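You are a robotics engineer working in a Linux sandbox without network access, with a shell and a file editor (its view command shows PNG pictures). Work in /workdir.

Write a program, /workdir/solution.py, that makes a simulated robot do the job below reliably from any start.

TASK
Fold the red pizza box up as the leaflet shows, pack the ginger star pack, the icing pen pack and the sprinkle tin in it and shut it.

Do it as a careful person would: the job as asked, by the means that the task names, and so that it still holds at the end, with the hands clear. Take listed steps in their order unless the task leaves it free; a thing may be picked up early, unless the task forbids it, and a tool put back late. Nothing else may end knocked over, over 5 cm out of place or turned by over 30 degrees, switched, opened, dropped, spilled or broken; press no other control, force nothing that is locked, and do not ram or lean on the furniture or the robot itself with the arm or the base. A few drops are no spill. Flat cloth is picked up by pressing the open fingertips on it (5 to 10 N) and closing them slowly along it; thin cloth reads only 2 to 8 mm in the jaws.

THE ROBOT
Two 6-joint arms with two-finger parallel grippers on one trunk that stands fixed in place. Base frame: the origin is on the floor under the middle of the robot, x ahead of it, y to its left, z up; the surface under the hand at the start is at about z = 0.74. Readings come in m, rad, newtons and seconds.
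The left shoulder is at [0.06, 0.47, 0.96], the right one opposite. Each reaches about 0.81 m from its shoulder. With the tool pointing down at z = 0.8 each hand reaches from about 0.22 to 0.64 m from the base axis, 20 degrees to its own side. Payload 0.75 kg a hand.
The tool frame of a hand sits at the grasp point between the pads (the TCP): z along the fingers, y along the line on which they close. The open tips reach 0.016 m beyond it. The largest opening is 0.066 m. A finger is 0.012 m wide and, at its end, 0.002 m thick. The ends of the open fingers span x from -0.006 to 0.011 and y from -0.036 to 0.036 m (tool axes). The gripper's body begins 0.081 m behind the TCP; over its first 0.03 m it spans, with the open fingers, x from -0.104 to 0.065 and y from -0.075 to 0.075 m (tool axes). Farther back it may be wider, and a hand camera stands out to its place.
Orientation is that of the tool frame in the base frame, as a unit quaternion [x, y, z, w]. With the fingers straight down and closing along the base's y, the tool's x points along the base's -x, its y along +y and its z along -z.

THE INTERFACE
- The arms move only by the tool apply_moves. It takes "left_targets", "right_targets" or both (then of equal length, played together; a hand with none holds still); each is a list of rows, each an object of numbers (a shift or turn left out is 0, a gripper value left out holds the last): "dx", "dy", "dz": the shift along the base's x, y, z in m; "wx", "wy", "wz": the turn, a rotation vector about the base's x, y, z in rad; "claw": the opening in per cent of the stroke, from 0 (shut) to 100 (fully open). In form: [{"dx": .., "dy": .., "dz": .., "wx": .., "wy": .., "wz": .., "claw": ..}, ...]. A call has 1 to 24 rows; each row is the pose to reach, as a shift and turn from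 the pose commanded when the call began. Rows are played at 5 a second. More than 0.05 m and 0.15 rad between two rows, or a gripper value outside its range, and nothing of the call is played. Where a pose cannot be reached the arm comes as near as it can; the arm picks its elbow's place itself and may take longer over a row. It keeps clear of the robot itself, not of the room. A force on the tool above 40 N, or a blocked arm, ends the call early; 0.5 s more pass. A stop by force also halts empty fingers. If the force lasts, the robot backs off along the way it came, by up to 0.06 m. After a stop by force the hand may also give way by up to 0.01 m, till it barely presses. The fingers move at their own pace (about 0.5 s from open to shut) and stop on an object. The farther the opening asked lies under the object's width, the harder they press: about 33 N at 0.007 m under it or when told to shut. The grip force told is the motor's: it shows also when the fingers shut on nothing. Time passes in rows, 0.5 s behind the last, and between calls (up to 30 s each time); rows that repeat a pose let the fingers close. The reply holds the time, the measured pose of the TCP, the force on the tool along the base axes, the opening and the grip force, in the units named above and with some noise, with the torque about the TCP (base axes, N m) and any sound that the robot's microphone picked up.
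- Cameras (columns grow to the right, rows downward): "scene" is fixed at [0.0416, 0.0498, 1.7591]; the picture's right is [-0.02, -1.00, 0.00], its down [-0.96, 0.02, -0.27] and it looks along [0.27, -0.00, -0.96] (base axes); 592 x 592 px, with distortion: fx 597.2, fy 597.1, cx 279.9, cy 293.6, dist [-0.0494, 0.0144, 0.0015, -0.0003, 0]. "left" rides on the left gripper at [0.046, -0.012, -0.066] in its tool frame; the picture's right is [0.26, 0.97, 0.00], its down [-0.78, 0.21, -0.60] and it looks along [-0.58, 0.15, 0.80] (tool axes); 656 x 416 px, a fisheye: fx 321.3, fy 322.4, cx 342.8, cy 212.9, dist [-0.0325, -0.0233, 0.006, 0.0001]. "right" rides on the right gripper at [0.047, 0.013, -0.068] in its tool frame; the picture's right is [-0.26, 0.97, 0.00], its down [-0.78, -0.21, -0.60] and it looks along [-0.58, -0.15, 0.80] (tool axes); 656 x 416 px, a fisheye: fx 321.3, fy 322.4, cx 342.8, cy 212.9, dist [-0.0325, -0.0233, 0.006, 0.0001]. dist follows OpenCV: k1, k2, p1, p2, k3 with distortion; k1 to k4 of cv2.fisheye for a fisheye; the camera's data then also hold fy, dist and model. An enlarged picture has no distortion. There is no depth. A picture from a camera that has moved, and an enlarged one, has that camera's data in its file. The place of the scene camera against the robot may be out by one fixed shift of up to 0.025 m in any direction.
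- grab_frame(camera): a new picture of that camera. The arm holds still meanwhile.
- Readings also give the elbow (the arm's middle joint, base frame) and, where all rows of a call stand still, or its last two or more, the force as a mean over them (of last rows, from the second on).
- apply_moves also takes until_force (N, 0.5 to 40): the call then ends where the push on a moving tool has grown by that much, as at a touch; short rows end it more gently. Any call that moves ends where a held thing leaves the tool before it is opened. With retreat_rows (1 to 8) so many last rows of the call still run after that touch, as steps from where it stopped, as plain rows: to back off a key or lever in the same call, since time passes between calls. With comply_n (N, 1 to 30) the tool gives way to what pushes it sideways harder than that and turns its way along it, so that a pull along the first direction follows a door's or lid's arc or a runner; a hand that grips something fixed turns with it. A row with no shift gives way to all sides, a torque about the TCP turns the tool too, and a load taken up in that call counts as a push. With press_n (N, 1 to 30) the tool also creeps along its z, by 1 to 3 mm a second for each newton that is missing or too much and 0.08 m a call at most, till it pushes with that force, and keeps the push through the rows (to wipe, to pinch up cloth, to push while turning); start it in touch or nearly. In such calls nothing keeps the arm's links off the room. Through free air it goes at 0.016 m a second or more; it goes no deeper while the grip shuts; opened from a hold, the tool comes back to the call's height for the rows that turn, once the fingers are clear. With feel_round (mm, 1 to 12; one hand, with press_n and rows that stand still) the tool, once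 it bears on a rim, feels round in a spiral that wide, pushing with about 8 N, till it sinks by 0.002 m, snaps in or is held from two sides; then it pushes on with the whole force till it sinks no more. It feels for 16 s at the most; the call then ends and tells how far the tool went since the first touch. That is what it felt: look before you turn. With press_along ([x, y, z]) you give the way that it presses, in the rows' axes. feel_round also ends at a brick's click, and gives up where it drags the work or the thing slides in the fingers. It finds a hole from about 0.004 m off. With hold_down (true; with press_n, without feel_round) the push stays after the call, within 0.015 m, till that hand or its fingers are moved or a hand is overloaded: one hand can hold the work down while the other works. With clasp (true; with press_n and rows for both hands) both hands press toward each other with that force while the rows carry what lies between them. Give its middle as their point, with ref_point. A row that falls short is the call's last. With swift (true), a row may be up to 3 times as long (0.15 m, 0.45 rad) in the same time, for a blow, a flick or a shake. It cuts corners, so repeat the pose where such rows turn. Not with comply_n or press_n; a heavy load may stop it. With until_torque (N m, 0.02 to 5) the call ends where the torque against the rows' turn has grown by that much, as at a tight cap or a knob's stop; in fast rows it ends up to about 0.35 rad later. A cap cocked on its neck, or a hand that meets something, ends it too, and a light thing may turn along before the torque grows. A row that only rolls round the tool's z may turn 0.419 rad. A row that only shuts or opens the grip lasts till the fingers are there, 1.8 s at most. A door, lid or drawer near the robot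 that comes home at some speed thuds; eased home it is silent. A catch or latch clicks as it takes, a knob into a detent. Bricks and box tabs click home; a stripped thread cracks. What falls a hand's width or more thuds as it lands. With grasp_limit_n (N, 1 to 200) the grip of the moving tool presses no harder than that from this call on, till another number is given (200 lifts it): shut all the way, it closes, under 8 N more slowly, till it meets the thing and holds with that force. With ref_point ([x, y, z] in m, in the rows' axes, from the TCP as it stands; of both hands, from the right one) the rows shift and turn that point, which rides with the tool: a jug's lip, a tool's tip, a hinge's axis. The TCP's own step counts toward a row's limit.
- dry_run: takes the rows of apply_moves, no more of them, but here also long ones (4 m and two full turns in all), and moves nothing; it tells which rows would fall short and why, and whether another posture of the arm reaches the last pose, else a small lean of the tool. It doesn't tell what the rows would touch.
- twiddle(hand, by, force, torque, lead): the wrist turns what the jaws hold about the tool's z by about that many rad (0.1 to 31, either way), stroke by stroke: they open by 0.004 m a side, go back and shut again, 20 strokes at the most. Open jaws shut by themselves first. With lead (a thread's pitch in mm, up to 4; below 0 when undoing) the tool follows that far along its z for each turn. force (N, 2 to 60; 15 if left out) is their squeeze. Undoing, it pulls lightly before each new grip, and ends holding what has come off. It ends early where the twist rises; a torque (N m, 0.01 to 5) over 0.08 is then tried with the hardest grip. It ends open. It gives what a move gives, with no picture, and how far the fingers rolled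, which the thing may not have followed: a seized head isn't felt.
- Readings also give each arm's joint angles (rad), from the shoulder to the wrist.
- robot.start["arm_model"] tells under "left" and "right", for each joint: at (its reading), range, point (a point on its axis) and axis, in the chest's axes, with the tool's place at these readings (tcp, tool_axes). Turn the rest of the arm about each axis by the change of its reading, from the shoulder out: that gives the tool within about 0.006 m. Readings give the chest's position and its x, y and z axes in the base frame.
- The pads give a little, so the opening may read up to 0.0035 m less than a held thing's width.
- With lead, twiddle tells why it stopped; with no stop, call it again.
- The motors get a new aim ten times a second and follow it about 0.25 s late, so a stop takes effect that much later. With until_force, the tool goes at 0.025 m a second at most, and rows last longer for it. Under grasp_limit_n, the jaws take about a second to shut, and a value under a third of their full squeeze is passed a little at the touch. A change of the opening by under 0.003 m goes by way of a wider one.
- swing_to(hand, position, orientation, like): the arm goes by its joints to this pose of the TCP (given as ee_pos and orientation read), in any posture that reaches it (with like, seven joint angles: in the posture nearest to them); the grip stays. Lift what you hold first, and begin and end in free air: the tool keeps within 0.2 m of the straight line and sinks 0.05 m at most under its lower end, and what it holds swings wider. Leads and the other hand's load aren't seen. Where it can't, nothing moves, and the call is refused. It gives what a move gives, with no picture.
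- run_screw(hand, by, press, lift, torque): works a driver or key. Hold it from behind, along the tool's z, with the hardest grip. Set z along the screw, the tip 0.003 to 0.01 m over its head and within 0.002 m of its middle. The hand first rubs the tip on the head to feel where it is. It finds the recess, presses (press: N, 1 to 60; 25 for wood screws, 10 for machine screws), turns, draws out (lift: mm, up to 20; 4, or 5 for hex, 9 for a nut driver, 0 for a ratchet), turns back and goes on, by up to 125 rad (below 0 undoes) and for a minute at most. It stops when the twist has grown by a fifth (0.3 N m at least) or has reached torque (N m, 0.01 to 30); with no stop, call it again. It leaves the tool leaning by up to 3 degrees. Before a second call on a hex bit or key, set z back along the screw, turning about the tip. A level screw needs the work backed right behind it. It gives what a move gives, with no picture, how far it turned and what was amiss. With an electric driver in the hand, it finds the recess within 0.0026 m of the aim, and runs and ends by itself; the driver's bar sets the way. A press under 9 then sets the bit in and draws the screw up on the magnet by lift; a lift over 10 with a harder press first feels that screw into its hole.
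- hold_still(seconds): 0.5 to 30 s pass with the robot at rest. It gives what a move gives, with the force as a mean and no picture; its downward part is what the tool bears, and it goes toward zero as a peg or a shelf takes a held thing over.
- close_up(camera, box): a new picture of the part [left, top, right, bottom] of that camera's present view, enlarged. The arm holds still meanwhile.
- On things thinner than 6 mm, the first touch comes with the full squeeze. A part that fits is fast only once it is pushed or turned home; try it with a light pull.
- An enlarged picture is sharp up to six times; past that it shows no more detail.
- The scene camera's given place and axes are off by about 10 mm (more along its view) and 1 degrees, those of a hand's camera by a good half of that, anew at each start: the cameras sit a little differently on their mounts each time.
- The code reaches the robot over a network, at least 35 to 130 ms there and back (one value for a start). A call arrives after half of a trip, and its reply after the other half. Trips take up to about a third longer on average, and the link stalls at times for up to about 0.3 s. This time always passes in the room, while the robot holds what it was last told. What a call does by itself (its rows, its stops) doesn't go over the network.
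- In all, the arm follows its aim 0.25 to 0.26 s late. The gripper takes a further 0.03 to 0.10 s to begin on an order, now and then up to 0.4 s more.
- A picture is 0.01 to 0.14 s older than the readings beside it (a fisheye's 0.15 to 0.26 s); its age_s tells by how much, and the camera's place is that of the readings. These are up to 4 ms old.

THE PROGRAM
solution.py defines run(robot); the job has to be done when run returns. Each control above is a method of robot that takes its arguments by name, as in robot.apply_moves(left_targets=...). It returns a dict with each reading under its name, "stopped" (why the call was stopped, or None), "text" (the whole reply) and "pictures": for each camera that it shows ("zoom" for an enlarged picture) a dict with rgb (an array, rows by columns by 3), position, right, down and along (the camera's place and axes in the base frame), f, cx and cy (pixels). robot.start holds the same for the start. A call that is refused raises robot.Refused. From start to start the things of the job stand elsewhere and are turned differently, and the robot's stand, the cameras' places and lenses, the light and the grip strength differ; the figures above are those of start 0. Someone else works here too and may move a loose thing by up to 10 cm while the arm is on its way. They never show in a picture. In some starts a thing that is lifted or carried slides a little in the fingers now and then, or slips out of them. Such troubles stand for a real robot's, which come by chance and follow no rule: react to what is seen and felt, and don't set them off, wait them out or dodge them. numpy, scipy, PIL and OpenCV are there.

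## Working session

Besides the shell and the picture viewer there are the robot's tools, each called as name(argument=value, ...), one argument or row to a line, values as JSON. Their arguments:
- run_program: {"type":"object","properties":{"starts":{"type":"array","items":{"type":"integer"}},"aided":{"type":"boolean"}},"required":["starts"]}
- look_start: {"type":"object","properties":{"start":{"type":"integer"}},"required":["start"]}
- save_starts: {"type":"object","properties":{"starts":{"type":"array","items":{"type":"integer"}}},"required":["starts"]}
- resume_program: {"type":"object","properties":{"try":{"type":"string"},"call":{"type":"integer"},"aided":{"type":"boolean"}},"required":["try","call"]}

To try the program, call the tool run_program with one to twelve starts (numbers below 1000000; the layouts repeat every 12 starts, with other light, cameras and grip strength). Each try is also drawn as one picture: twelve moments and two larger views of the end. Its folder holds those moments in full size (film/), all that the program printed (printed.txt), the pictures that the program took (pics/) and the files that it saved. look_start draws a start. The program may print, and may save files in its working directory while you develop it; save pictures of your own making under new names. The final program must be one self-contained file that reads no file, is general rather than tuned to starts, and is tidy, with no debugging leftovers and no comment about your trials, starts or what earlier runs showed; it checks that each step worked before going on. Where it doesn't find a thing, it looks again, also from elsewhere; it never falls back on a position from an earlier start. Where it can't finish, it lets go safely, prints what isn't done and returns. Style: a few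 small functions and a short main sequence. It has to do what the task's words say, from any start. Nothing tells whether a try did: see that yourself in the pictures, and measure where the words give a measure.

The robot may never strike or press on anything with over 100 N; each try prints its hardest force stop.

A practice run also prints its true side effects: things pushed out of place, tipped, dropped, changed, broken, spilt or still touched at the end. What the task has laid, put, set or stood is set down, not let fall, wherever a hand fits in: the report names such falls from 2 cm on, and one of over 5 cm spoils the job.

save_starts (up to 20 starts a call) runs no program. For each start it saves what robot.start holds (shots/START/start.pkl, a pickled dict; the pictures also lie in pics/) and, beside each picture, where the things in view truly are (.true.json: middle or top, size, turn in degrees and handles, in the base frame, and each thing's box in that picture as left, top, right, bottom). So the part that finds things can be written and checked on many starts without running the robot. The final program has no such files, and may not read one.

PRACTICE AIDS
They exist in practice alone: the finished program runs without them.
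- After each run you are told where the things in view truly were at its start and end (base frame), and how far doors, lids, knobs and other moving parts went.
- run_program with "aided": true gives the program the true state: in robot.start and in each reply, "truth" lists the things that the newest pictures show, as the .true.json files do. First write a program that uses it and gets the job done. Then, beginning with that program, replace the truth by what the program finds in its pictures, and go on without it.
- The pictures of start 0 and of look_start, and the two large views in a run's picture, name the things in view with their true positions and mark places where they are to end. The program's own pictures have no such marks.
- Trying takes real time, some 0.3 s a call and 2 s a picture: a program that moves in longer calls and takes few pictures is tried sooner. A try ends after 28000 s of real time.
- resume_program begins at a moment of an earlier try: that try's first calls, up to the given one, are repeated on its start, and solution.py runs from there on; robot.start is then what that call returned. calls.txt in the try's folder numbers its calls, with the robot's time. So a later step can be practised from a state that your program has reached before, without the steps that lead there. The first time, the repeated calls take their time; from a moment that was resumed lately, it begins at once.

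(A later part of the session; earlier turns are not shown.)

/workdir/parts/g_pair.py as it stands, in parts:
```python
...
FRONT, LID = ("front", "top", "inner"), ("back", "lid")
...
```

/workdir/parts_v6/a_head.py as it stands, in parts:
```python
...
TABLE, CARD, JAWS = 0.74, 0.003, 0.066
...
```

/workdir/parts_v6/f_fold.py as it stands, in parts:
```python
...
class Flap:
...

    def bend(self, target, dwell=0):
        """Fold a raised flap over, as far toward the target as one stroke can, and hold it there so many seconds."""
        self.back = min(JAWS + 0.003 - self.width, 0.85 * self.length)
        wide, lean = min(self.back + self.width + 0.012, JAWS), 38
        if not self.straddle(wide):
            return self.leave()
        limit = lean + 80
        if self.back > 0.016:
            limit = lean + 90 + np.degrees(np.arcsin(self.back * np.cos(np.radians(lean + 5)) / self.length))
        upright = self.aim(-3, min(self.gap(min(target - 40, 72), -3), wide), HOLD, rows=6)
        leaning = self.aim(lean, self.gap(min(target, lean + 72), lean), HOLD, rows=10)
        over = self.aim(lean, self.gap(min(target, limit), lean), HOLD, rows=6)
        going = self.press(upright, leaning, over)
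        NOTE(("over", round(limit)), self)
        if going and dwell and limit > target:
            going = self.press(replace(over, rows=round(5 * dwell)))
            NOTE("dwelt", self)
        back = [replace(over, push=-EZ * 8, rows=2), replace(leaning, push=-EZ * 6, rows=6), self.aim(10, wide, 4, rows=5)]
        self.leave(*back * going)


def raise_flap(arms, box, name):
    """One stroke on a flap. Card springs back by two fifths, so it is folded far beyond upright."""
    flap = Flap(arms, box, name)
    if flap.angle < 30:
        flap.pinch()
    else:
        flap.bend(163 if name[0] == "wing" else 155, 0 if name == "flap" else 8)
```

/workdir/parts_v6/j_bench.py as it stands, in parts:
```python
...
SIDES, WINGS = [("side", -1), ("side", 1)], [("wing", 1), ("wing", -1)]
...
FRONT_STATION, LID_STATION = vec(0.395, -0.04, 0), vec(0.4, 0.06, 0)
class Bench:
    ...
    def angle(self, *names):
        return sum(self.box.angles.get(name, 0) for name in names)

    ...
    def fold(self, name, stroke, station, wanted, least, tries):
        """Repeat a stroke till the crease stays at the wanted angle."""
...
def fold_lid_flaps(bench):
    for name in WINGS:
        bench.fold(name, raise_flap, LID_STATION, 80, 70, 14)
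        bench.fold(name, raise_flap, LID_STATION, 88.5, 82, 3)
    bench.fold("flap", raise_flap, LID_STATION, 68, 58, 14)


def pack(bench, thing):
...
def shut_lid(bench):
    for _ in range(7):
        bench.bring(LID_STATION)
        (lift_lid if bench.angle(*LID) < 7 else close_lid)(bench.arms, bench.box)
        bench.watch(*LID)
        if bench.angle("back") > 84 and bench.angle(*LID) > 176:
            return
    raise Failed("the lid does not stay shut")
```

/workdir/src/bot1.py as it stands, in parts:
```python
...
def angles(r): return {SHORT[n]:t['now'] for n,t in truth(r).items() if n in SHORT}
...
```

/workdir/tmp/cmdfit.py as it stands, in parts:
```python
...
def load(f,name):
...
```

View /workdir/tmp/m.png

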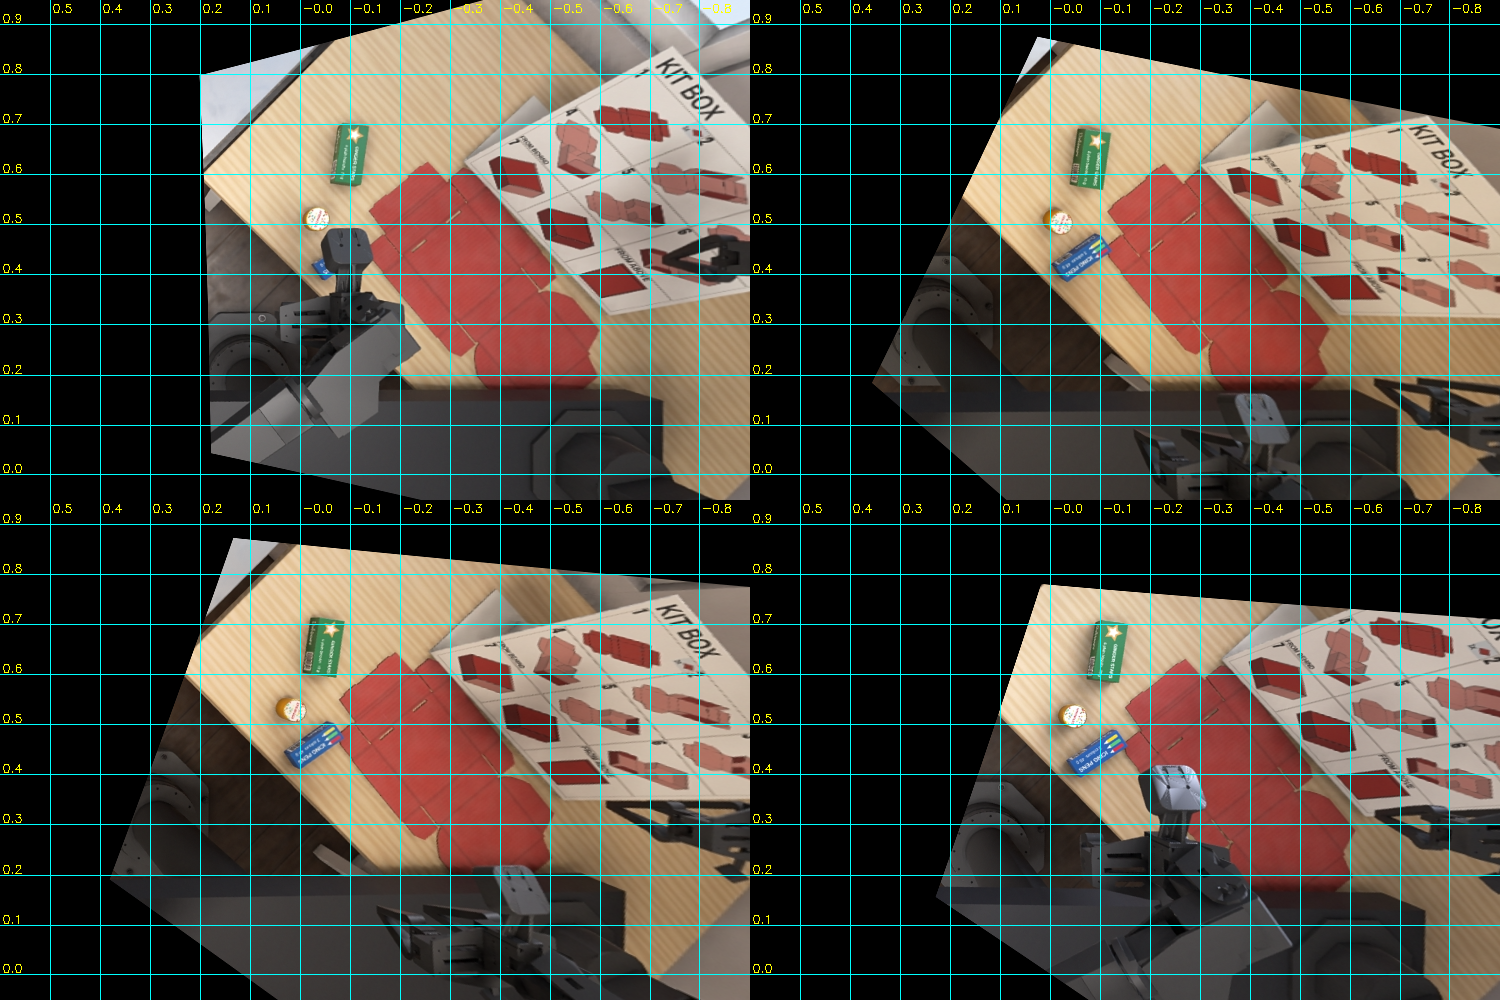

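```bash
cd /workdir && for s in 66 71 61 64 69; do echo "== $s"; grep -h "raise_flap wing" runs/051_start$s/log.txt | sed 's/raise_flap //; s/=> #[0-9]* t[0-9]* q[0-9.]*//; s/| err.*//' | cut -c1-170; done; grep -h "^END" runs/051_start*/log.txt | grep -o "wing[+-]=[0-9]*" | tr '\n' ' '
```

```text
== 66
wing+ c0 w54 G7, c0 w53 G13, l2 w42 G0,  402 61 -1 wing+=2 | T wing+=2 
wing+ c2 w52 G7, c2 w52 G13, l50 w44 G4,  403 64 -3 wing+=19 | T wing+=22 
wing+ c22 w49 G5, l78 w41 G0,  402 65 -4 wing+=35 | T wing+=37 
wing+ o152 w12 G0,  398 65 -5 wing+=80 | T wing+=81 
wing+ o164 w11 G0, d164 w11 G0,  397 65 -5 wing+=98 | T wing+=98 
wing- [c 0.4] c1 w52 G6, c1 w51 G13, l14 w38 G0,  406 67 -3 wing-=14 | T wing-=14 
wing- c14 w49 G0, c14 w49 G9, l66 w43 G5,  415 65 -2 wing-=24 | T wing-=26 
wing- c26 w49 G6, l78 w41 G5,  426 65 -0 wing-=37 | T wing-=38 
wing- o149 w13 G0,  433 67 1 wing-=82 | T wing-=82 
wing- o161 w12 G0, d159 w13 G0,  405 61 1 wing-=95 | T wing-=94 wing+=86 
== 71
wing+ c0 w53 G5, c0 w52 G14, l16 w40 G0,  404 64 -2 wing+=16 | T wing+=16 
wing+ c16 w51 G6, l69 w44 G0,  404 64 -4 wing+=30 | T wing+=33 
wing+ o136 w13 G0,  400 65 -5 wing+=73 | T wing+=74 
wing+ o159 w11 G19, d158 w12 G0,  396 65 -5 wing+=94 | T wing+=94 
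wing- [c 0.3] c1 w54 G8, c1 w54 G17, l13 w42 G0,  408 68 -4 wing-=16 | T wing-=13 
wing- c14 w49 G4, c14 w48 G14, l26 w40 G0,  424 71 -2 wing-=24 | T wing-=26 
wing- c26 w48 G2, c26 w47 G11, l31 w33 G0,  436 71 -1 wing-=24 | T wing-=23 
wing- c24 w47 G3, c24 w46 G12, l32 w34 G0,  415 60 1 wing-=22 | T wing-=24 
wing- c24 w49 G6, l60 w42 G0,  417 65 2 wing-=33 | T wing-=35 
wing- o146 w12 G0,  426 68 3 wing-=78 | T wing-=78 
wing- o163 w11 G0, d162 w12 G0,  411 61 1 wing-=96 | T wing-=97 wing+=86 
== 61
wing+ c0 w51 G10, l7 w45 G0,  404 60 -1 wing+=7 | T wing+=7 
wing+ c7 w52 G7, l59 w47 G0,  406 62 -3 wing+=25 | T wing+=28 
wing+ c28 w49 G5, l83 w40 G0,  403 62 -4 wing+=38 | T wing+=41 
wing+ o154 w12 G2,  400 64 -4 wing+=80 | T wing+=80 
wing+ o157 w14 G0, d161 w12 G0,  395 65 -5 wing+=96 | T wing+=96 
wing- [c 0.3] c0 w51 G8, l20 w45 G0,  409 66 -3 wing-=18 | T wing-=20 
wing- c20 w48 G2, c20 w47 G13, l63 w39 G0,  424 66 -2 wing-=30 | T wing-=32 
wing- c32 w44 G2, c33 w43 G9, l61 w39 G16,  444 69 -0 wing-=25 | T wing-=28 
wing- c28 w46 G1, c28 w45 G10, l62 w38 G7,  409 64 3 wing-=33 | T wing-=34 
wing- o146 w11 G0,  418 65 4 wing-=75 | T wing-=74 
wing- o160 w12 G1, d155 w13 G0,  410 59 1 wing-=95 | T wing-=94 wing+=90 
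== 64
wing+ c0 w52 G4, c0 w49 G4, c0 w48 G12, l9 w40 G0,  403 60 -1 wing+=9 | T wing+=9 
wing+ c9 w50 G6, l60 w46 G3,  407 63 -2 wing+=26 | T wing+=27 
wing+ c27 w48 G6, l83 w40 G0,  400 66 -5 wing+=35 | T wing+=35 
wing+ o147 w12 G0,  393 68 -6 wing+=76 | T wing+=76 
wing+ o157 w14 G0, d160 w12 G0,  394 59 -0 wing+=95 | T wing+=95 
wing- c0 w52 G6, c1 w50 G13, l18 w41 G0,  405 61 2 wing-=17 | T wing-=18 
wing- c18 w48 G2, c18 w48 G11, l69 w42 G5,  416 63 3 wing-=23 | T wing-=25 
wing- c26 w46 G1, c26 w46 G12, l80 w37 G0,  427 63 4 wing-=37 | T wing-=39 
wing- o152 w11 G0,  414 63 0 wing-=80 | T wing-=79 
wing- o159 w12 G0, d159 w12 G0,  420 62 1 wing-=95 | T wing-=95 
== 69
wing+ c0 w51 G5, c0 w50 G10, l8 w42 G0,  402 61 -1 wing+=8 | T wing+=8 
wing+ c8 w52 G6, l26 w46 G0,  401 64 -4 wing+=24 | T wing+=26 
wing+ c26 w49 G6, l76 w43 G0,  396 66 -7 wing+=37 | T wing+=39 
wing+ o151 w13 G0,  390 66 -7 wing+=80 | T wing+=80 
wing+ o160 w13 G0, d164 w12 G0,  396 63 -0 wing+=97 | T wing+=98 
wing- c1 w52 G6, c1 w52 G12, l15 w39 G0,  405 65 1 wing-=14 | T wing-=15 
wing- c14 w52 G5, l67 w45 G0,  416 65 2 wing-=28 | T wing-=31 
wing- c31 w45 G2, c34 w44 G7, l94 w31 G0,  425 63 2 wing-=47 | T wing-=48 
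wing- o154 w14 G0, d150 w12 G0,  417 64 1 wing-=89 | T wing-=89 wing+=92 
wing-=92 wing+=94 wing-=93 wing+=90 wing-=89 wing+=94 wing-=88 wing+=90 wing-=95 wing+=95 wing-=91 wing+=94 wing-=87 wing+=87 wing-=91 wing+=91 wing-=88 wing+=92 wing-=91 wing+=92 wing-=96 wing+=80 
```

```bash
cd /workdir && python3 - <<'E'
import pickle
for s in (60,61,62,64,66,69,71):
    d=pickle.load(open(f'runs/051_start{s}/records.pkl','rb'))
    for k in (('wing',1),('wing',-1),('side',1)):
        out=[];last=None
        for i,r in enumerate(d['records']):
            if r.get('true') and 'box' in r:
                a=r['true'][1].get(k,0)
                if a>70 and (last is None or abs(a-last)>.25): out.append('%d:%.1f'%(i,a)); last=a
        print(s,k,' '.join(out))
E
grep -n "wing+=86" -B2 -A6 runs/051_start66/log.txt | cut -c1-200 | head -30
```

```text
60 ('wing', 1) 34:78.5 35:95.6 38:95.3 43:94.3
60 ('wing', -1) 43:92.0
60 ('side', 1) 18:84.9 20:94.4 21:94.1 22:91.0 24:90.2
61 ('wing', 1) 29:80.5 30:95.8 32:95.5 36:95.2 38:90.4
61 ('wing', -1) 36:74.5 38:93.5 71:93.2
61 ('side', 1) 14:70.3 15:83.1 17:92.3 19:90.1 21:88.7 23:91.1 68:90.8
62 ('wing', 1) 30:79.0 31:96.8 36:95.1 67:94.8 70:94.0
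62 ('wing', -1) 36:89.9 65:89.5 66:89.0 70:88.5 71:89.0
62 ('side', 1) 14:71.5 15:85.6 17:93.4 18:93.1 19:90.0 21:91.2 45:90.9 69:90.6
64 ('wing', 1) 28:76.3 30:95.1 36:94.0 64:95.1
64 ('wing', -1) 35:79.1 36:95.2
64 ('side', 1) 14:86.0 16:89.4 18:88.0 22:88.8 23:89.2 64:89.6
66 ('wing', 1) 27:80.6 28:97.9 34:86.5 62:89.3 66:89.0 67:87.4
66 ('wing', -1) 32:81.5 34:93.9 62:91.4 64:90.5 65:89.9 66:89.3 67:86.9
66 ('side', 1) 13:86.5 15:90.4 17:88.2 19:89.4 21:89.9 62:90.2
69 ('wing', 1) 27:80.4 29:97.8 34:92.3 66:92.0
69 ('wing', -1) 34:89.2 66:88.2
69 ('side', 1) 12:84.8 15:91.7 17:90.2 64:89.9
71 ('wing', 1) 27:74.0 28:93.9 30:93.6 38:85.6 66:84.3 67:83.9 69:83.3 70:81.6 73:80.1
71 ('wing', -1) 36:78.1 38:96.7 66:96.4 72:96.1
71 ('side', 1) 13:70.1 14:78.7 16:94.4 18:88.9 20:89.8 22:90.6 69:90.3 72:89.8 73:89.2
58-raise_flap wing- o149 w13 G0, => #32 t1608 q0.89 433 67 1 wing-=82 | T wing-=82 | err [ 1 -2  0] inner=4 top=-6
59-carry_box => #33 t1640 q0.92 401 59 -0  | T  | err  top=-7
60:raise_flap wing- o161 w12 G0, d159 w13 G0, => #34 t1678 q0.80 405 61 1 wing-=95 | T wing-=94 wing+=86 | err [ 1 -2  0] top=-7
61-raise_flap flap c0 w51 G4, c1 w50 G8, c1 w49 G12, l17 w37 G0, => #35 t1737 q0.84 411 79 -1 flap=16 | T flap=17 | err  ear--=4 top=-8
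62-raise_flap flap c17 w50 G4, l66 w45 G0, => #36 t1787 q0.89 414 92 -1 flap=30 | T flap=31 | err  top=-8
63-carry_box => #37 t1819 q0.88 402 61 1  | T  | err [ 1 -3  0] ear--=4 top=-8 flap=-4
64-raise_flap flap c31 w48 G4, c32 w44 G2, c36 w41 G4, l96 w30 G0, => #38 t1875 q0.83 402 74 0 flap=51 | T flap=49 | err [ 0 -2  0] ear--=4 top=-9
65-raise_flap flap o155 w15 G0, => #39 t1924 q0.81 402 77 -0 flap=86 | T flap=82 | err [ 0 -3  0] ear--=6 top=-9 flap=4
66-
```

```bash
cd /workdir && python3 - <<'E'
p='parts/f_fold.py'; s=open(p).read()
s=s.replace('''    def bend(self, target, dwell=0):''','''    def bend(self, target, lean, dwell):''')
s=s.replace("wide, lean = min(self.back + self.width + 0.012, JAWS), 38","wide = min(self.back + self.width + 0.012, JAWS)")
s=s.replace('''    else:
        flap.bend(163 if name[0] == "wing" else 155, 0 if name == "flap" else 8)''','''    elif name[0] == "wing":
        flap.bend(163, 32 if box.angles.get(("wing", -name[1]), 0) > 60 else 38, 8)
    else:
        flap.bend(155, 38, 0 if name == "flap" else 8)''')
open(p,'w').write(s)
p='parts/j_bench.py'; s=open(p).read()
s=s.replace('''        bench.fold(name, raise_flap, LID_STATION, 88.5, 82, 3)
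''','''        bench.fold(name, raise_flap, LID_STATION, 88.5, 82, 3)
    for name in WINGS:
        bench.fold(name, raise_flap, LID_STATION, 88, 82, 2)
''')
s=s.replace("bench.angle(*LID) > 176","bench.angle(*LID) > 173")
open(p,'w').write(s)
E
./mk.sh log && python3 tmp/dry.py 1 2>&1 | tail -22 | cut -c1-160
```

```text
     bent  | l [  0  47 131] e[0 0 0] w26 G0 F[ 0  0 -1]
     tucked  | l [ 0 66 67] e[0 0 0] w26 G0 F[ 0  0 -1]
     shut  | l [ 0 72 56] e[0 0 0] w26 G0 F[ 0  0 -1] => #48 t1961 q0.90 400 60 0 back=60 lid=30
close_lid
     ajar  | r [  0 -40 209] e[0 0 0] w66 G0 F[0 0 0]
     ajar  | r [  0 -84 148] e[0 0 0] w51 G0 F[0 0 0]
     ajar  | r [  0 -84  78] e[0 0 0] w51 G0 F[0 0 0]
     ajar  | r [  0 -71  63] e[0 0 0] w51 G0 F[0 0 0]
     astride  | l [  0  46 142] e[0 0 0] w42 G0 F[ 0  0 -1]
     bent  | l [  0  47 131] e[0 0 0] w26 G0 F[ 0  0 -1]
     tucked  | l [ 0 66 67] e[0 0 0] w26 G0 F[ 0  0 -1]
     shut  | l [ 0 72 56] e[0 0 0] w26 G0 F[ 0  0 -1] => #49 t2067 q0.90 400 60 0 back=85 lid=55
close_lid
     ajar  | r [  0 -71  63] e[0 0 0] w51 G0 F[0 0 0]
     astride  | l [  0  46 142] e[0 0 0] w42 G0 F[ 0  0 -1]
     bent  | l [  0  47 131] e[0 0 0] w26 G0 F[ 0  0 -1]
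     tucked  | l [ 0 66 67] e[0 0 0] w26 G0 F[ 0  0 -1]
     shut  | l [ 0 72 56] e[0 0 0] w26 G0 F[ 0  0 -1] => #50 t2159 q0.90 400 60 0 back=90 lid=90
The box is folded, packed and shut.

END t2175 real21    
839 calls 2175.0999999999995
```

run_program(
  starts=[72,73,74,75,76,77,78,79,81,82,83],
  aided=true,
)

```text
start 72: the program ran to its end; ended at 2490 s after 1135 calls; force stops 0; side effects: none; picture: runs/053_start72/film.png
truly, at the start (base frame, m): red pizza box middle [0.315, -0.044, 0.741], turned -179.0 degrees; ginger star pack middle [0.548, 0.277, 0.753], turned -11.0 degrees; red pizza box inside top [0.315, -0.046, 0.743], turned -179.0 degrees; icing pen pack middle [0.316, 0.277, 0.75], turned -98.0 degrees; sprinkle tin middle [0.231, 0.228, 0.753], turned -39.0 degrees; red pizza box right side middle [0.206, -0.046, 0.741], turned to -0.0 degrees (shut 90.0, open 0.0); red pizza box front wall middle [0.312, 0.069, 0.741], turned to -0.0 degrees (shut 90.0, open 0.0); red pizza box back wall middle [0.317, -0.157, 0.741], turned to -0.0 degrees (shut 90.0, open 0.0); red pizza box right front ear middle [0.204, 0.066, 0.741], turned to -0.0 degrees (shut 90.0, open 0.0); red pizza box right back ear middle [0.209, -0.159, 0.741], turned to 0.0 degrees (shut 90.0, open 0.0); red pizza box left side middle [0.423, -0.041, 0.741], turned to -0.0 degrees (shut 90.0, open 0.0); red pizza box wall top middle [0.311, 0.099, 0.741], turned to -0.0 degrees (shut 90.0, open 0.0); red pizza box inner wall middle [0.311, 0.129, 0.741], turned to -0.0 degrees (shut 90.0, open 0.0); red pizza box left front ear middle [0.42, 0.071, 0.741], turned to -0.0 degrees (shut 90.0, open 0.0); red pizza box left back ear middle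 [0.425, -0.154, 0.741], turned to 0.0 degrees (shut 90.0, open 0.0); red pizza box lid middle [0.32, -0.265, 0.741], turned to 0.0 degrees (shut 90.0, open 0.0)
truly, at the end (base frame, m): red pizza box middle [0.395, 0.074, 0.741], turned -179.0 degrees; ginger star pack middle [0.395, 0.111, 0.756], turned 1.0 degrees; red pizza box inside top [0.395, 0.072, 0.743], turned -179.0 degrees; red pizza box wall top middle [0.393, 0.158, 0.794], turned to 90.7 degrees (shut 90.0, open 0.0); red pizza box front wall middle [0.393, 0.161, 0.768], turned to 89.5 degrees (shut 90.0, open 0.0); red pizza box lid flap middle [0.393, 0.149, 0.778], turned to 88.9 degrees (shut 90.0, open 0.0); red pizza box right lid wing middle [0.319, 0.069, 0.777], turned to 93.4 degrees (shut 90.0, open 0.0); red pizza box right side middle [0.313, 0.072, 0.768], turned to 89.5 degrees (shut 90.0, open 0.0); red pizza box lid middle [0.395, 0.067, 0.797], turned to 90.5 degrees (shut 90.0, open 0.0); red pizza box left side middle [0.476, 0.076, 0.768], turned to 90.4 degrees (shut 90.0, open 0.0)
truly, parts that move: red pizza box right side turns from 90 (shut) to 0 (open) degrees: -0 at the start, -0 to 154.7 on the way, 89.5 at the end; red pizza box front wall turns from 90 (shut) to 0 (open) degrees: -0 at the start, -0.1 to 90.5 on the way, 89.5 at the end; red pizza box back wall turns from 90 (shut) to 0 (open) degrees: -0 at the start, -0.5 to 90.5 on the way, 87.5 at the end; red pizza box right front ear turns from 90 (shut) to 0 (open) degrees: -0 at the start, -52.9 to 165.4 on the way, 89.6 at the end; red pizza box right back ear turns from 90 (shut) to 0 (open) degrees: 0 at the start, -53.2 to 163.2 on the way, 89.4 at the end; red pizza box left side turns from 90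 (shut) to 0 (open) degrees: -0 at the start, -0 to 160.3 on the way, 90.4 at the end; red pizza box wall top turns from 90 (shut) to 0 (open) degrees: -0 at the start, -0.2 to 96.4 on the way, 90.7 at the end; red pizza box inner wall turns from 90 (shut) to 0 (open) degrees: -0 at the start, -0.1 to 99.8 on the way, 88.5 at the end
The box is folded, packed and shut.

start 73: the program ran to its end; ended at 2922 s after 1336 calls; force stops 6, the hardest at 48 N; side effects: none; picture: runs/053_start73/film.png
truly, at the start (base frame, m): red pizza box middle [0.404, -0.022, 0.741], turned -171.0 degrees; ginger star pack middle [0.613, 0.357, 0.753], turned 110.0 degrees; red pizza box inside top [0.404, -0.024, 0.743], turned -171.0 degrees; icing pen pack middle [0.491, 0.359, 0.75], turned -100.0 degrees; sprinkle tin middle [0.314, 0.254, 0.753], turned 58.0 degrees; red pizza box inner wall middle [0.376, 0.148, 0.741], turned to -0.0 degrees (shut 90.0, open 0.0); red pizza box right side middle [0.297, -0.039, 0.741], turned to -0.0 degrees (shut 90.0, open 0.0); red pizza box right front ear middle [0.279, 0.072, 0.741], turned to -0.0 degrees (shut 90.0, open 0.0); red pizza box wall top middle [0.381, 0.119, 0.741], turned to -0.0 degrees (shut 90.0, open 0.0); red pizza box front wall middle [0.386, 0.09, 0.741], turned to -0.0 degrees (shut 90.0, open 0.0); red pizza box right back ear middle [0.315, -0.15, 0.741], turned to 0.0 degrees (shut 90.0, open 0.0); red pizza box left front ear middle [0.492, 0.106, 0.741], turned to -0.0 degrees (shut 90.0, open 0.0); red pizza box back wall middle [0.422, -0.134, 0.741], turned to -0.0 degrees (shut 90.0, open 0.0); red pizza box left side middle [0.511, -0.005, 0.741], turned to -0.0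 degrees (shut 90.0, open 0.0); red pizza box right lid wing middle [0.343, -0.259, 0.741], turned to 0.0 degrees (shut 90.0, open 0.0); red pizza box left back ear middle [0.528, -0.116, 0.741], turned to 0.0 degrees (shut 90.0, open 0.0)
truly, at the end (base frame, m): red pizza box middle [0.395, 0.084, 0.741], turned -178.0 degrees; ginger star pack middle [0.393, 0.121, 0.756], turned -178.0 degrees; red pizza box inside top [0.395, 0.082, 0.743], turned -178.0 degrees; icing pen pack middle [0.394, 0.076, 0.753], turned -178.0 degrees; sprinkle tin middle [0.396, 0.024, 0.756], turned -74.0 degrees; red pizza box wall top middle [0.392, 0.168, 0.794], turned to 93.2 degrees (shut 90.0, open 0.0); red pizza box lid flap middle [0.4, -0.071, 0.923], turned to 78.5 degrees (shut 90.0, open 0.0); red pizza box front wall middle [0.392, 0.171, 0.768], turned to 89.5 degrees (shut 90.0, open 0.0); red pizza box inner wall middle [0.392, 0.164, 0.768], turned to 86.1 degrees (shut 90.0, open 0.0); red pizza box right lid wing middle [0.324, -0.056, 0.843], turned to 95.8 degrees (shut 90.0, open 0.0); red pizza box lid middle [0.4, -0.072, 0.835], turned to 61.9 degrees (shut 90.0, open 0.0); red pizza box right side middle [0.313, 0.081, 0.768], turned to 90.0 degrees (shut 90.0, open 0.0); red pizza box left lid wing middle [0.474, -0.051, 0.843], turned to 94.8 degrees (shut 90.0, open 0.0); red pizza box left side middle [0.476, 0.087, 0.768], turned to 90.6 degrees (shut 90.0, open 0.0)
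truly, parts that move: red pizza box inner wall turns from 90 (shut) to 0 (open) degrees: -0 at the start, -0.2 to 113.9 on the way, 86.1 at the end; red pizza box right side turns from 90 (shut) to 0 (open) degrees: -0 at the start, -0 to 153.9 on the way, 90 at the end; red pizza box right front ear turns from 90 (shut) to 0 (open) degrees: -0 at the start, -50.1 to 164.1 on the way, 89.6 at the end; red pizza box wall top turns from 90 (shut) to 0 (open) degrees: -0 at the start, -0.2 to 98 on the way, 93.2 at the end; red pizza box front wall turns from 90 (shut) to 0 (open) degrees: -0 at the start, -0.1 to 90.5 on the way, 89.5 at the end; red pizza box right back ear turns from 90 (shut) to 0 (open) degrees: 0 at the start, -50.5 to 164 on the way, 88.6 at the end; red pizza box left front ear turns from 90 (shut) to 0 (open) degrees: -0 at the start, -62.5 to 163.4 on the way, 89.6 at the end; red pizza box back wall turns from 90 (shut) to 0 (open) degrees: -0 at the start, -0.5 to 90.5 on the way, 14.9 at the end
Stopped, because the lid does not stay shut. Not done: shutting the lid.

start 74: the program ran to its end; ended at 2640 s after 1185 calls; force stops 0; side effects: none; picture: runs/053_start74/film.png
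truly, at the start (base frame, m): red pizza box middle [0.4, -0.038, 0.742], turned -159.0 degrees; ginger star pack middle [0.544, 0.254, 0.753], turned 81.0 degrees; red pizza box inside top [0.4, -0.04, 0.743], turned -159.0 degrees; icing pen pack middle [0.452, 0.254, 0.75], turned -88.0 degrees; sprinkle tin middle [0.369, 0.246, 0.753], turned 172.0 degrees; red pizza box right side middle [0.299, -0.077, 0.742], turned to 0.0 degrees (shut 90.0, open 0.0); red pizza box right front ear middle [0.259, 0.028, 0.741], turned to 0.0 degrees (shut 90.0, open 0.0); red pizza box front wall middle [0.359, 0.067, 0.741], turned to 0.0 degrees (shut 90.0, open 0.0); red pizza box right back ear middle [0.339, -0.182, 0.742], turned to 0.0 degrees (shut 90.0, open 0.0); red pizza box wall top middle [0.349, 0.095, 0.741], turned to 0.0 degrees (shut 90.0, open 0.0); red pizza box inner wall middle [0.338, 0.123, 0.741], turned to 0.0 degrees (shut 90.0, open 0.0); red pizza box back wall middle [0.44, -0.144, 0.742], turned to -0.0 degrees (shut 90.0, open 0.0); red pizza box left side middle [0.501, 0.0, 0.742], turned to 0.0 degrees (shut 90.0, open 0.0); red pizza box left front ear middle [0.46, 0.105, 0.741], turned to 0.0 degrees (shut 90.0, open 0.0); red pizza box right lid wing middle [0.389, -0.283, 0.742], turned to 0.0 degrees (shut 90.0, open 0.0); red pizza box left back ear middle [0.541, -0.105, 0.742], turned to 0.0 degrees (shut 90.0, open 0.0)
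truly, at the end (base frame, m): red pizza box middle [0.395, 0.073, 0.741], turned -179.0 degrees; red pizza box inside top [0.395, 0.071, 0.743], turned -179.0 degrees; red pizza box wall top middle [0.394, 0.156, 0.795], turned to 89.6 degrees (shut 90.0, open 0.0); red pizza box front wall middle [0.394, 0.159, 0.768], turned to 89.5 degrees (shut 90.0, open 0.0); red pizza box lid flap middle [0.394, 0.148, 0.778], turned to 88.8 degrees (shut 90.0, open 0.0); red pizza box right lid wing middle [0.32, 0.069, 0.777], turned to 95.3 degrees (shut 90.0, open 0.0); red pizza box right side middle [0.313, 0.072, 0.768], turned to 89.9 degrees (shut 90.0, open 0.0); red pizza box lid middle [0.395, 0.065, 0.797], turned to 90.7 degrees (shut 90.0, open 0.0); red pizza box left side middle [0.477, 0.073, 0.768], turned to 89.3 degrees (shut 90.0, open 0.0)
truly, parts that move: red pizza box right side turns from 90 (shut) to 0 (open) degrees: 0 at the start, 0 to 153.7 on the way, 89.9 at the end; red pizza box right front ear turns from 90 (shut) to 0 (open) degrees: 0 at the start, -49.2 to 165.5 on the way, 89.6 at the end; red pizza box front wall turns from 90 (shut) to 0 (open) degrees: 0 at the start, -0.1 to 90.5 on the way, 89.5 at the end; red pizza box right back ear turns from 90 (shut) to 0 (open) degrees: 0 at the start, -49.6 to 167.7 on the way, 89.5 at the end; red pizza box wall top turns from 90 (shut) to 0 (open) degrees: 0 at the start, -0.2 to 97.3 on the way, 89.6 at the end; red pizza box inner wall turns from 90 (shut) to 0 (open) degrees: 0 at the start, -0.1 to 111.5 on the way, 89.6 at the end; red pizza box back wall turns from 90 (shut) to 0 (open) degrees: -0 at the start, -1.4 to 90.5 on the way, 87.5 at the end; red pizza box left side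 turns from 90 (shut) to 0 (open) degrees: 0 at the start, 0 to 149.8 on the way, 89.3 at the end
The box is folded, packed and shut.

start 75: the program ran to its end; ended at 2603 s after 1198 calls; force stops 0; side effects: none; picture: runs/053_start75/film.png
truly, at the start (base frame, m): red pizza box middle [0.384, -0.041, 0.741], turned -149.0 degrees; ginger star pack middle [0.553, 0.266, 0.753], turned -147.0 degrees; red pizza box inside top [0.385, -0.043, 0.743], turned -149.0 degrees; icing pen pack middle [0.414, 0.316, 0.75], turned -27.0 degrees; sprinkle tin middle [0.292, 0.272, 0.753], turned 170.0 degrees; red pizza box right side middle [0.291, -0.097, 0.741], turned to -0.0 degrees (shut 90.0, open 0.0); red pizza box back wall middle [0.442, -0.139, 0.741], turned to -0.0 degrees (shut 90.0, open 0.0); red pizza box right back ear middle [0.349, -0.193, 0.741], turned to 0.0 degrees (shut 90.0, open 0.0); red pizza box front wall middle [0.326, 0.056, 0.741], turned to -0.0 degrees (shut 90.0, open 0.0); red pizza box right front ear middle [0.234, 0.0, 0.741], turned to -0.0 degrees (shut 90.0, open 0.0); red pizza box wall top middle [0.311, 0.082, 0.741], turned to -0.0 degrees (shut 90.0, open 0.0); red pizza box left side middle [0.477, 0.014, 0.741], turned to -0.0 degrees (shut 90.0, open 0.0); red pizza box inner wall middle [0.296, 0.107, 0.741], turned to -0.0 degrees (shut 90.0, open 0.0); red pizza box left back ear middle [0.535, -0.083, 0.741], turned to 0.0 degrees (shut 90.0, open 0.0); red pizza box left front ear middle [0.419, 0.111, 0.741], turned to -0.0 degrees (shut 90.0, open 0.0); red pizza box lid middle [0.497, -0.231, 0.741], turned to 0.0 degrees (shut 90.0, open 0.0)
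truly, at the end (base frame, m): red pizza box middle [0.396, 0.07, 0.741], turned -180.0 degrees; ginger star pack middle [0.397, 0.108, 0.756], turned -180.0 degrees; red pizza box inside top [0.396, 0.069, 0.743], turned -180.0 degrees; red pizza box wall top middle [0.396, 0.154, 0.794], turned to 90.6 degrees (shut 90.0, open 0.0); red pizza box front wall middle [0.396, 0.157, 0.768], turned to 89.5 degrees (shut 90.0, open 0.0); red pizza box lid flap middle [0.396, 0.146, 0.776], turned to 88.3 degrees (shut 90.0, open 0.0); red pizza box right lid wing middle [0.321, 0.066, 0.776], turned to 93.3 degrees (shut 90.0, open 0.0); red pizza box right side middle [0.315, 0.07, 0.768], turned to 90.5 degrees (shut 90.0, open 0.0); red pizza box lid middle [0.396, 0.063, 0.796], turned to 91.3 degrees (shut 90.0, open 0.0); red pizza box left side middle [0.478, 0.071, 0.768], turned to 90.0 degrees (shut 90.0, open 0.0)
truly, parts that move: red pizza box right side turns from 90 (shut) to 0 (open) degrees: -0 at the start, -0 to 152.4 on the way, 90.5 at the end; red pizza box back wall turns from 90 (shut) to 0 (open) degrees: -0 at the start, -0.7 to 90.5 on the way, 87.5 at the end; red pizza box right back ear turns from 90 (shut) to 0 (open) degrees: 0 at the start, -45.3 to 165.1 on the way, 89.5 at the end; red pizza box front wall turns from 90 (shut) to 0 (open) degrees: -0 at the start, -0.1 to 90.5 on the way, 89.5 at the end; red pizza box right front ear turns from 90 (shut) to 0 (open) degrees: -0 at the start, -44.9 to 164.4 on the way, 89.6 at the end; red pizza box wall top turns from 90 (shut) to 0 (open) degrees: -0 at the start, -0.2 to 97.3 on the way, 90.6 at the end; red pizza box left side turns from 90 (shut) to 0 (open) degrees: -0 at the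 start, -0 to 150.8 on the way, 90 at the end; red pizza box inner wall turns from 90 (shut) to 0 (open) degrees: -0 at the start, -0.2 to 110.2 on the way, 88.7 at the end
The box is folded, packed and shut.

start 76: the program ran to its end; ended at 2470 s after 1117 calls; force stops 0; side effects: none; picture: runs/053_start76/film.png
truly, at the start (base frame, m): red pizza box middle [0.502, -0.028, 0.741], turned -179.0 degrees; ginger star pack middle [0.563, 0.31, 0.753], turned -33.0 degrees; red pizza box inside top [0.502, -0.03, 0.743], turned -179.0 degrees; icing pen pack middle [0.384, 0.37, 0.75], turned 95.0 degrees; sprinkle tin middle [0.35, 0.214, 0.753], turned -160.0 degrees; red pizza box right side middle [0.394, -0.029, 0.741], turned to -0.0 degrees (shut 90.0, open 0.0); red pizza box right back ear middle [0.395, -0.142, 0.741], turned to 0.0 degrees (shut 90.0, open 0.0); red pizza box right front ear middle [0.393, 0.083, 0.741], turned to -0.0 degrees (shut 90.0, open 0.0); red pizza box back wall middle [0.503, -0.141, 0.741], turned to -0.0 degrees (shut 90.0, open 0.0); red pizza box right lid wing middle [0.406, -0.254, 0.741], turned to 0.0 degrees (shut 90.0, open 0.0); red pizza box front wall middle [0.501, 0.085, 0.741], turned to -0.0 degrees (shut 90.0, open 0.0); red pizza box wall top middle [0.5, 0.115, 0.741], turned to -0.0 degrees (shut 90.0, open 0.0); red pizza box lid middle [0.504, -0.249, 0.741], turned to 0.0 degrees (shut 90.0, open 0.0); red pizza box inner wall middle [0.5, 0.145, 0.741], turned to -0.0 degrees (shut 90.0, open 0.0); red pizza box left side middle [0.61, -0.027, 0.741], turned to -0.0 degrees (shut 90.0, open 0.0); red pizza box left back ear middle [0.611, -0.139, 0.741], turned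 to 0.0 degrees (shut 90.0, open 0.0)
truly, at the end (base frame, m): red pizza box middle [0.411, 0.06, 0.741], turned 180.0 degrees; red pizza box inside top [0.411, 0.058, 0.743], turned 180.0 degrees; red pizza box wall top middle [0.412, 0.144, 0.795], turned to 88.6 degrees (shut 90.0, open 0.0); red pizza box front wall middle [0.412, 0.147, 0.768], turned to 89.5 degrees (shut 90.0, open 0.0); red pizza box lid flap middle [0.412, 0.135, 0.779], turned to 89.2 degrees (shut 90.0, open 0.0); red pizza box right lid wing middle [0.336, 0.057, 0.778], turned to 95.5 degrees (shut 90.0, open 0.0); red pizza box right side middle [0.33, 0.061, 0.768], turned to 89.9 degrees (shut 90.0, open 0.0); red pizza box lid middle [0.411, 0.053, 0.798], turned to 90.1 degrees (shut 90.0, open 0.0); red pizza box left side middle [0.493, 0.06, 0.768], turned to 89.7 degrees (shut 90.0, open 0.0); red pizza box right back ear middle [0.358, -0.023, 0.768], turned to 89.5 degrees (shut 90.0, open 0.0)
truly, parts that move: red pizza box right side turns from 90 (shut) to 0 (open) degrees: -0 at the start, -0 to 153.8 on the way, 89.9 at the end; red pizza box right back ear turns from 90 (shut) to 0 (open) degrees: 0 at the start, -50.1 to 165.7 on the way, 89.5 at the end; red pizza box right front ear turns from 90 (shut) to 0 (open) degrees: -0 at the start, -49.7 to 164.7 on the way, 89.6 at the end; red pizza box back wall turns from 90 (shut) to 0 (open) degrees: -0 at the start, -0.6 to 90.5 on the way, 87.5 at the end; red pizza box right lid wing turns from 90 (shut) to 0 (open) degrees: 0 at the start, 0 to 160.9 on the way, 95.5 at the end; red pizza box front wall turns from 90 (shut) to 0 (open) degrees: -0 at the start, -0.1 to 90.5 on the way, 89.5 at the end;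 red pizza box wall top turns from 90 (shut) to 0 (open) degrees: -0 at the start, -0.3 to 97.8 on the way, 88.6 at the end; red pizza box lid turns from 90 (shut) to 0 (open) degrees: 0 at the start, -1.5 to 90.3 on the way, 90.1 at the end
The box is folded, packed and shut.

start 77: the program ran to its end; ended at 2472 s after 1151 calls; force stops 0; side effects: none; picture: runs/053_start77/film.png
truly, at the start (base frame, m): red pizza box middle [0.438, -0.076, 0.741], turned 159.0 degrees; ginger star pack middle [0.558, 0.371, 0.753], turned 36.0 degrees; red pizza box inside top [0.437, -0.078, 0.743], turned 159.0 degrees; icing pen pack middle [0.328, 0.369, 0.75], turned 20.0 degrees; sprinkle tin middle [0.514, 0.26, 0.753], turned -82.0 degrees; red pizza box right side middle [0.337, -0.038, 0.741], turned to -0.0 degrees (shut 90.0, open 0.0); red pizza box right back ear middle [0.297, -0.144, 0.741], turned to 0.0 degrees (shut 90.0, open 0.0); red pizza box back wall middle [0.398, -0.182, 0.741], turned to -0.0 degrees (shut 90.0, open 0.0); red pizza box right front ear middle [0.376, 0.067, 0.741], turned to -0.0 degrees (shut 90.0, open 0.0); red pizza box front wall middle [0.478, 0.03, 0.741], turned to -0.0 degrees (shut 90.0, open 0.0); red pizza box wall top middle [0.488, 0.058, 0.741], turned to -0.0 degrees (shut 90.0, open 0.0); red pizza box right lid wing middle [0.268, -0.252, 0.741], turned to 0.0 degrees (shut 90.0, open 0.0); red pizza box left side middle [0.539, -0.114, 0.741], turned to -0.0 degrees (shut 90.0, open 0.0); red pizza box lid middle [0.36, -0.283, 0.741], turned to 0.0 degrees (shut 90.0, open 0.0); red pizza box inner wall middle [0.498, 0.085, 0.741], turned to -0.0 degrees (shut 90.0, open 0.0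); red pizza box left back ear middle [0.5, -0.22, 0.741], turned to 0.0 degrees (shut 90.0, open 0.0)
truly, at the end (base frame, m): red pizza box middle [0.4, 0.068, 0.741], turned -180.0 degrees; red pizza box inside top [0.4, 0.067, 0.743], turned -180.0 degrees; red pizza box wall top middle [0.4, 0.152, 0.794], turned to 90.9 degrees (shut 90.0, open 0.0); red pizza box front wall middle [0.4, 0.155, 0.768], turned to 89.5 degrees (shut 90.0, open 0.0); red pizza box lid flap middle [0.4, 0.143, 0.775], turned to 88.0 degrees (shut 90.0, open 0.0); red pizza box right lid wing middle [0.323, 0.065, 0.775], turned to 91.5 degrees (shut 90.0, open 0.0); red pizza box right side middle [0.319, 0.068, 0.768], turned to 90.8 degrees (shut 90.0, open 0.0); red pizza box lid middle [0.4, 0.061, 0.796], turned to 91.6 degrees (shut 90.0, open 0.0); red pizza box left side middle [0.481, 0.068, 0.768], turned to 90.5 degrees (shut 90.0, open 0.0)
truly, parts that move: red pizza box right side turns from 90 (shut) to 0 (open) degrees: -0 at the start, -0 to 154.4 on the way, 90.8 at the end; red pizza box right back ear turns from 90 (shut) to 0 (open) degrees: 0 at the start, -52.2 to 164.6 on the way, 89.6 at the end; red pizza box back wall turns from 90 (shut) to 0 (open) degrees: -0 at the start, -1 to 90.5 on the way, 87.6 at the end; red pizza box right front ear turns from 90 (shut) to 0 (open) degrees: -0 at the start, -51.8 to 165.2 on the way, 89.6 at the end; red pizza box front wall turns from 90 (shut) to 0 (open) degrees: -0 at the start, -0.3 to 90.5 on the way, 89.5 at the end; red pizza box wall top turns from 90 (shut) to 0 (open) degrees: -0 at the start, -0.3 to 97 on the way, 90.9 at the end; red pizza box right lid wing turns from 90 (shut) to 0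 (open) degrees: 0 at the start, 0 to 154 on the way, 91.5 at the end; red pizza box left side turns from 90 (shut) to 0 (open) degrees: -0 at the start, -0 to 151.8 on the way, 90.5 at the end
The box is folded, packed and shut.

start 78: the program ran to its end; ended at 2584 s after 1212 calls; force stops 0; side effects: none; picture: runs/053_start78/film.png
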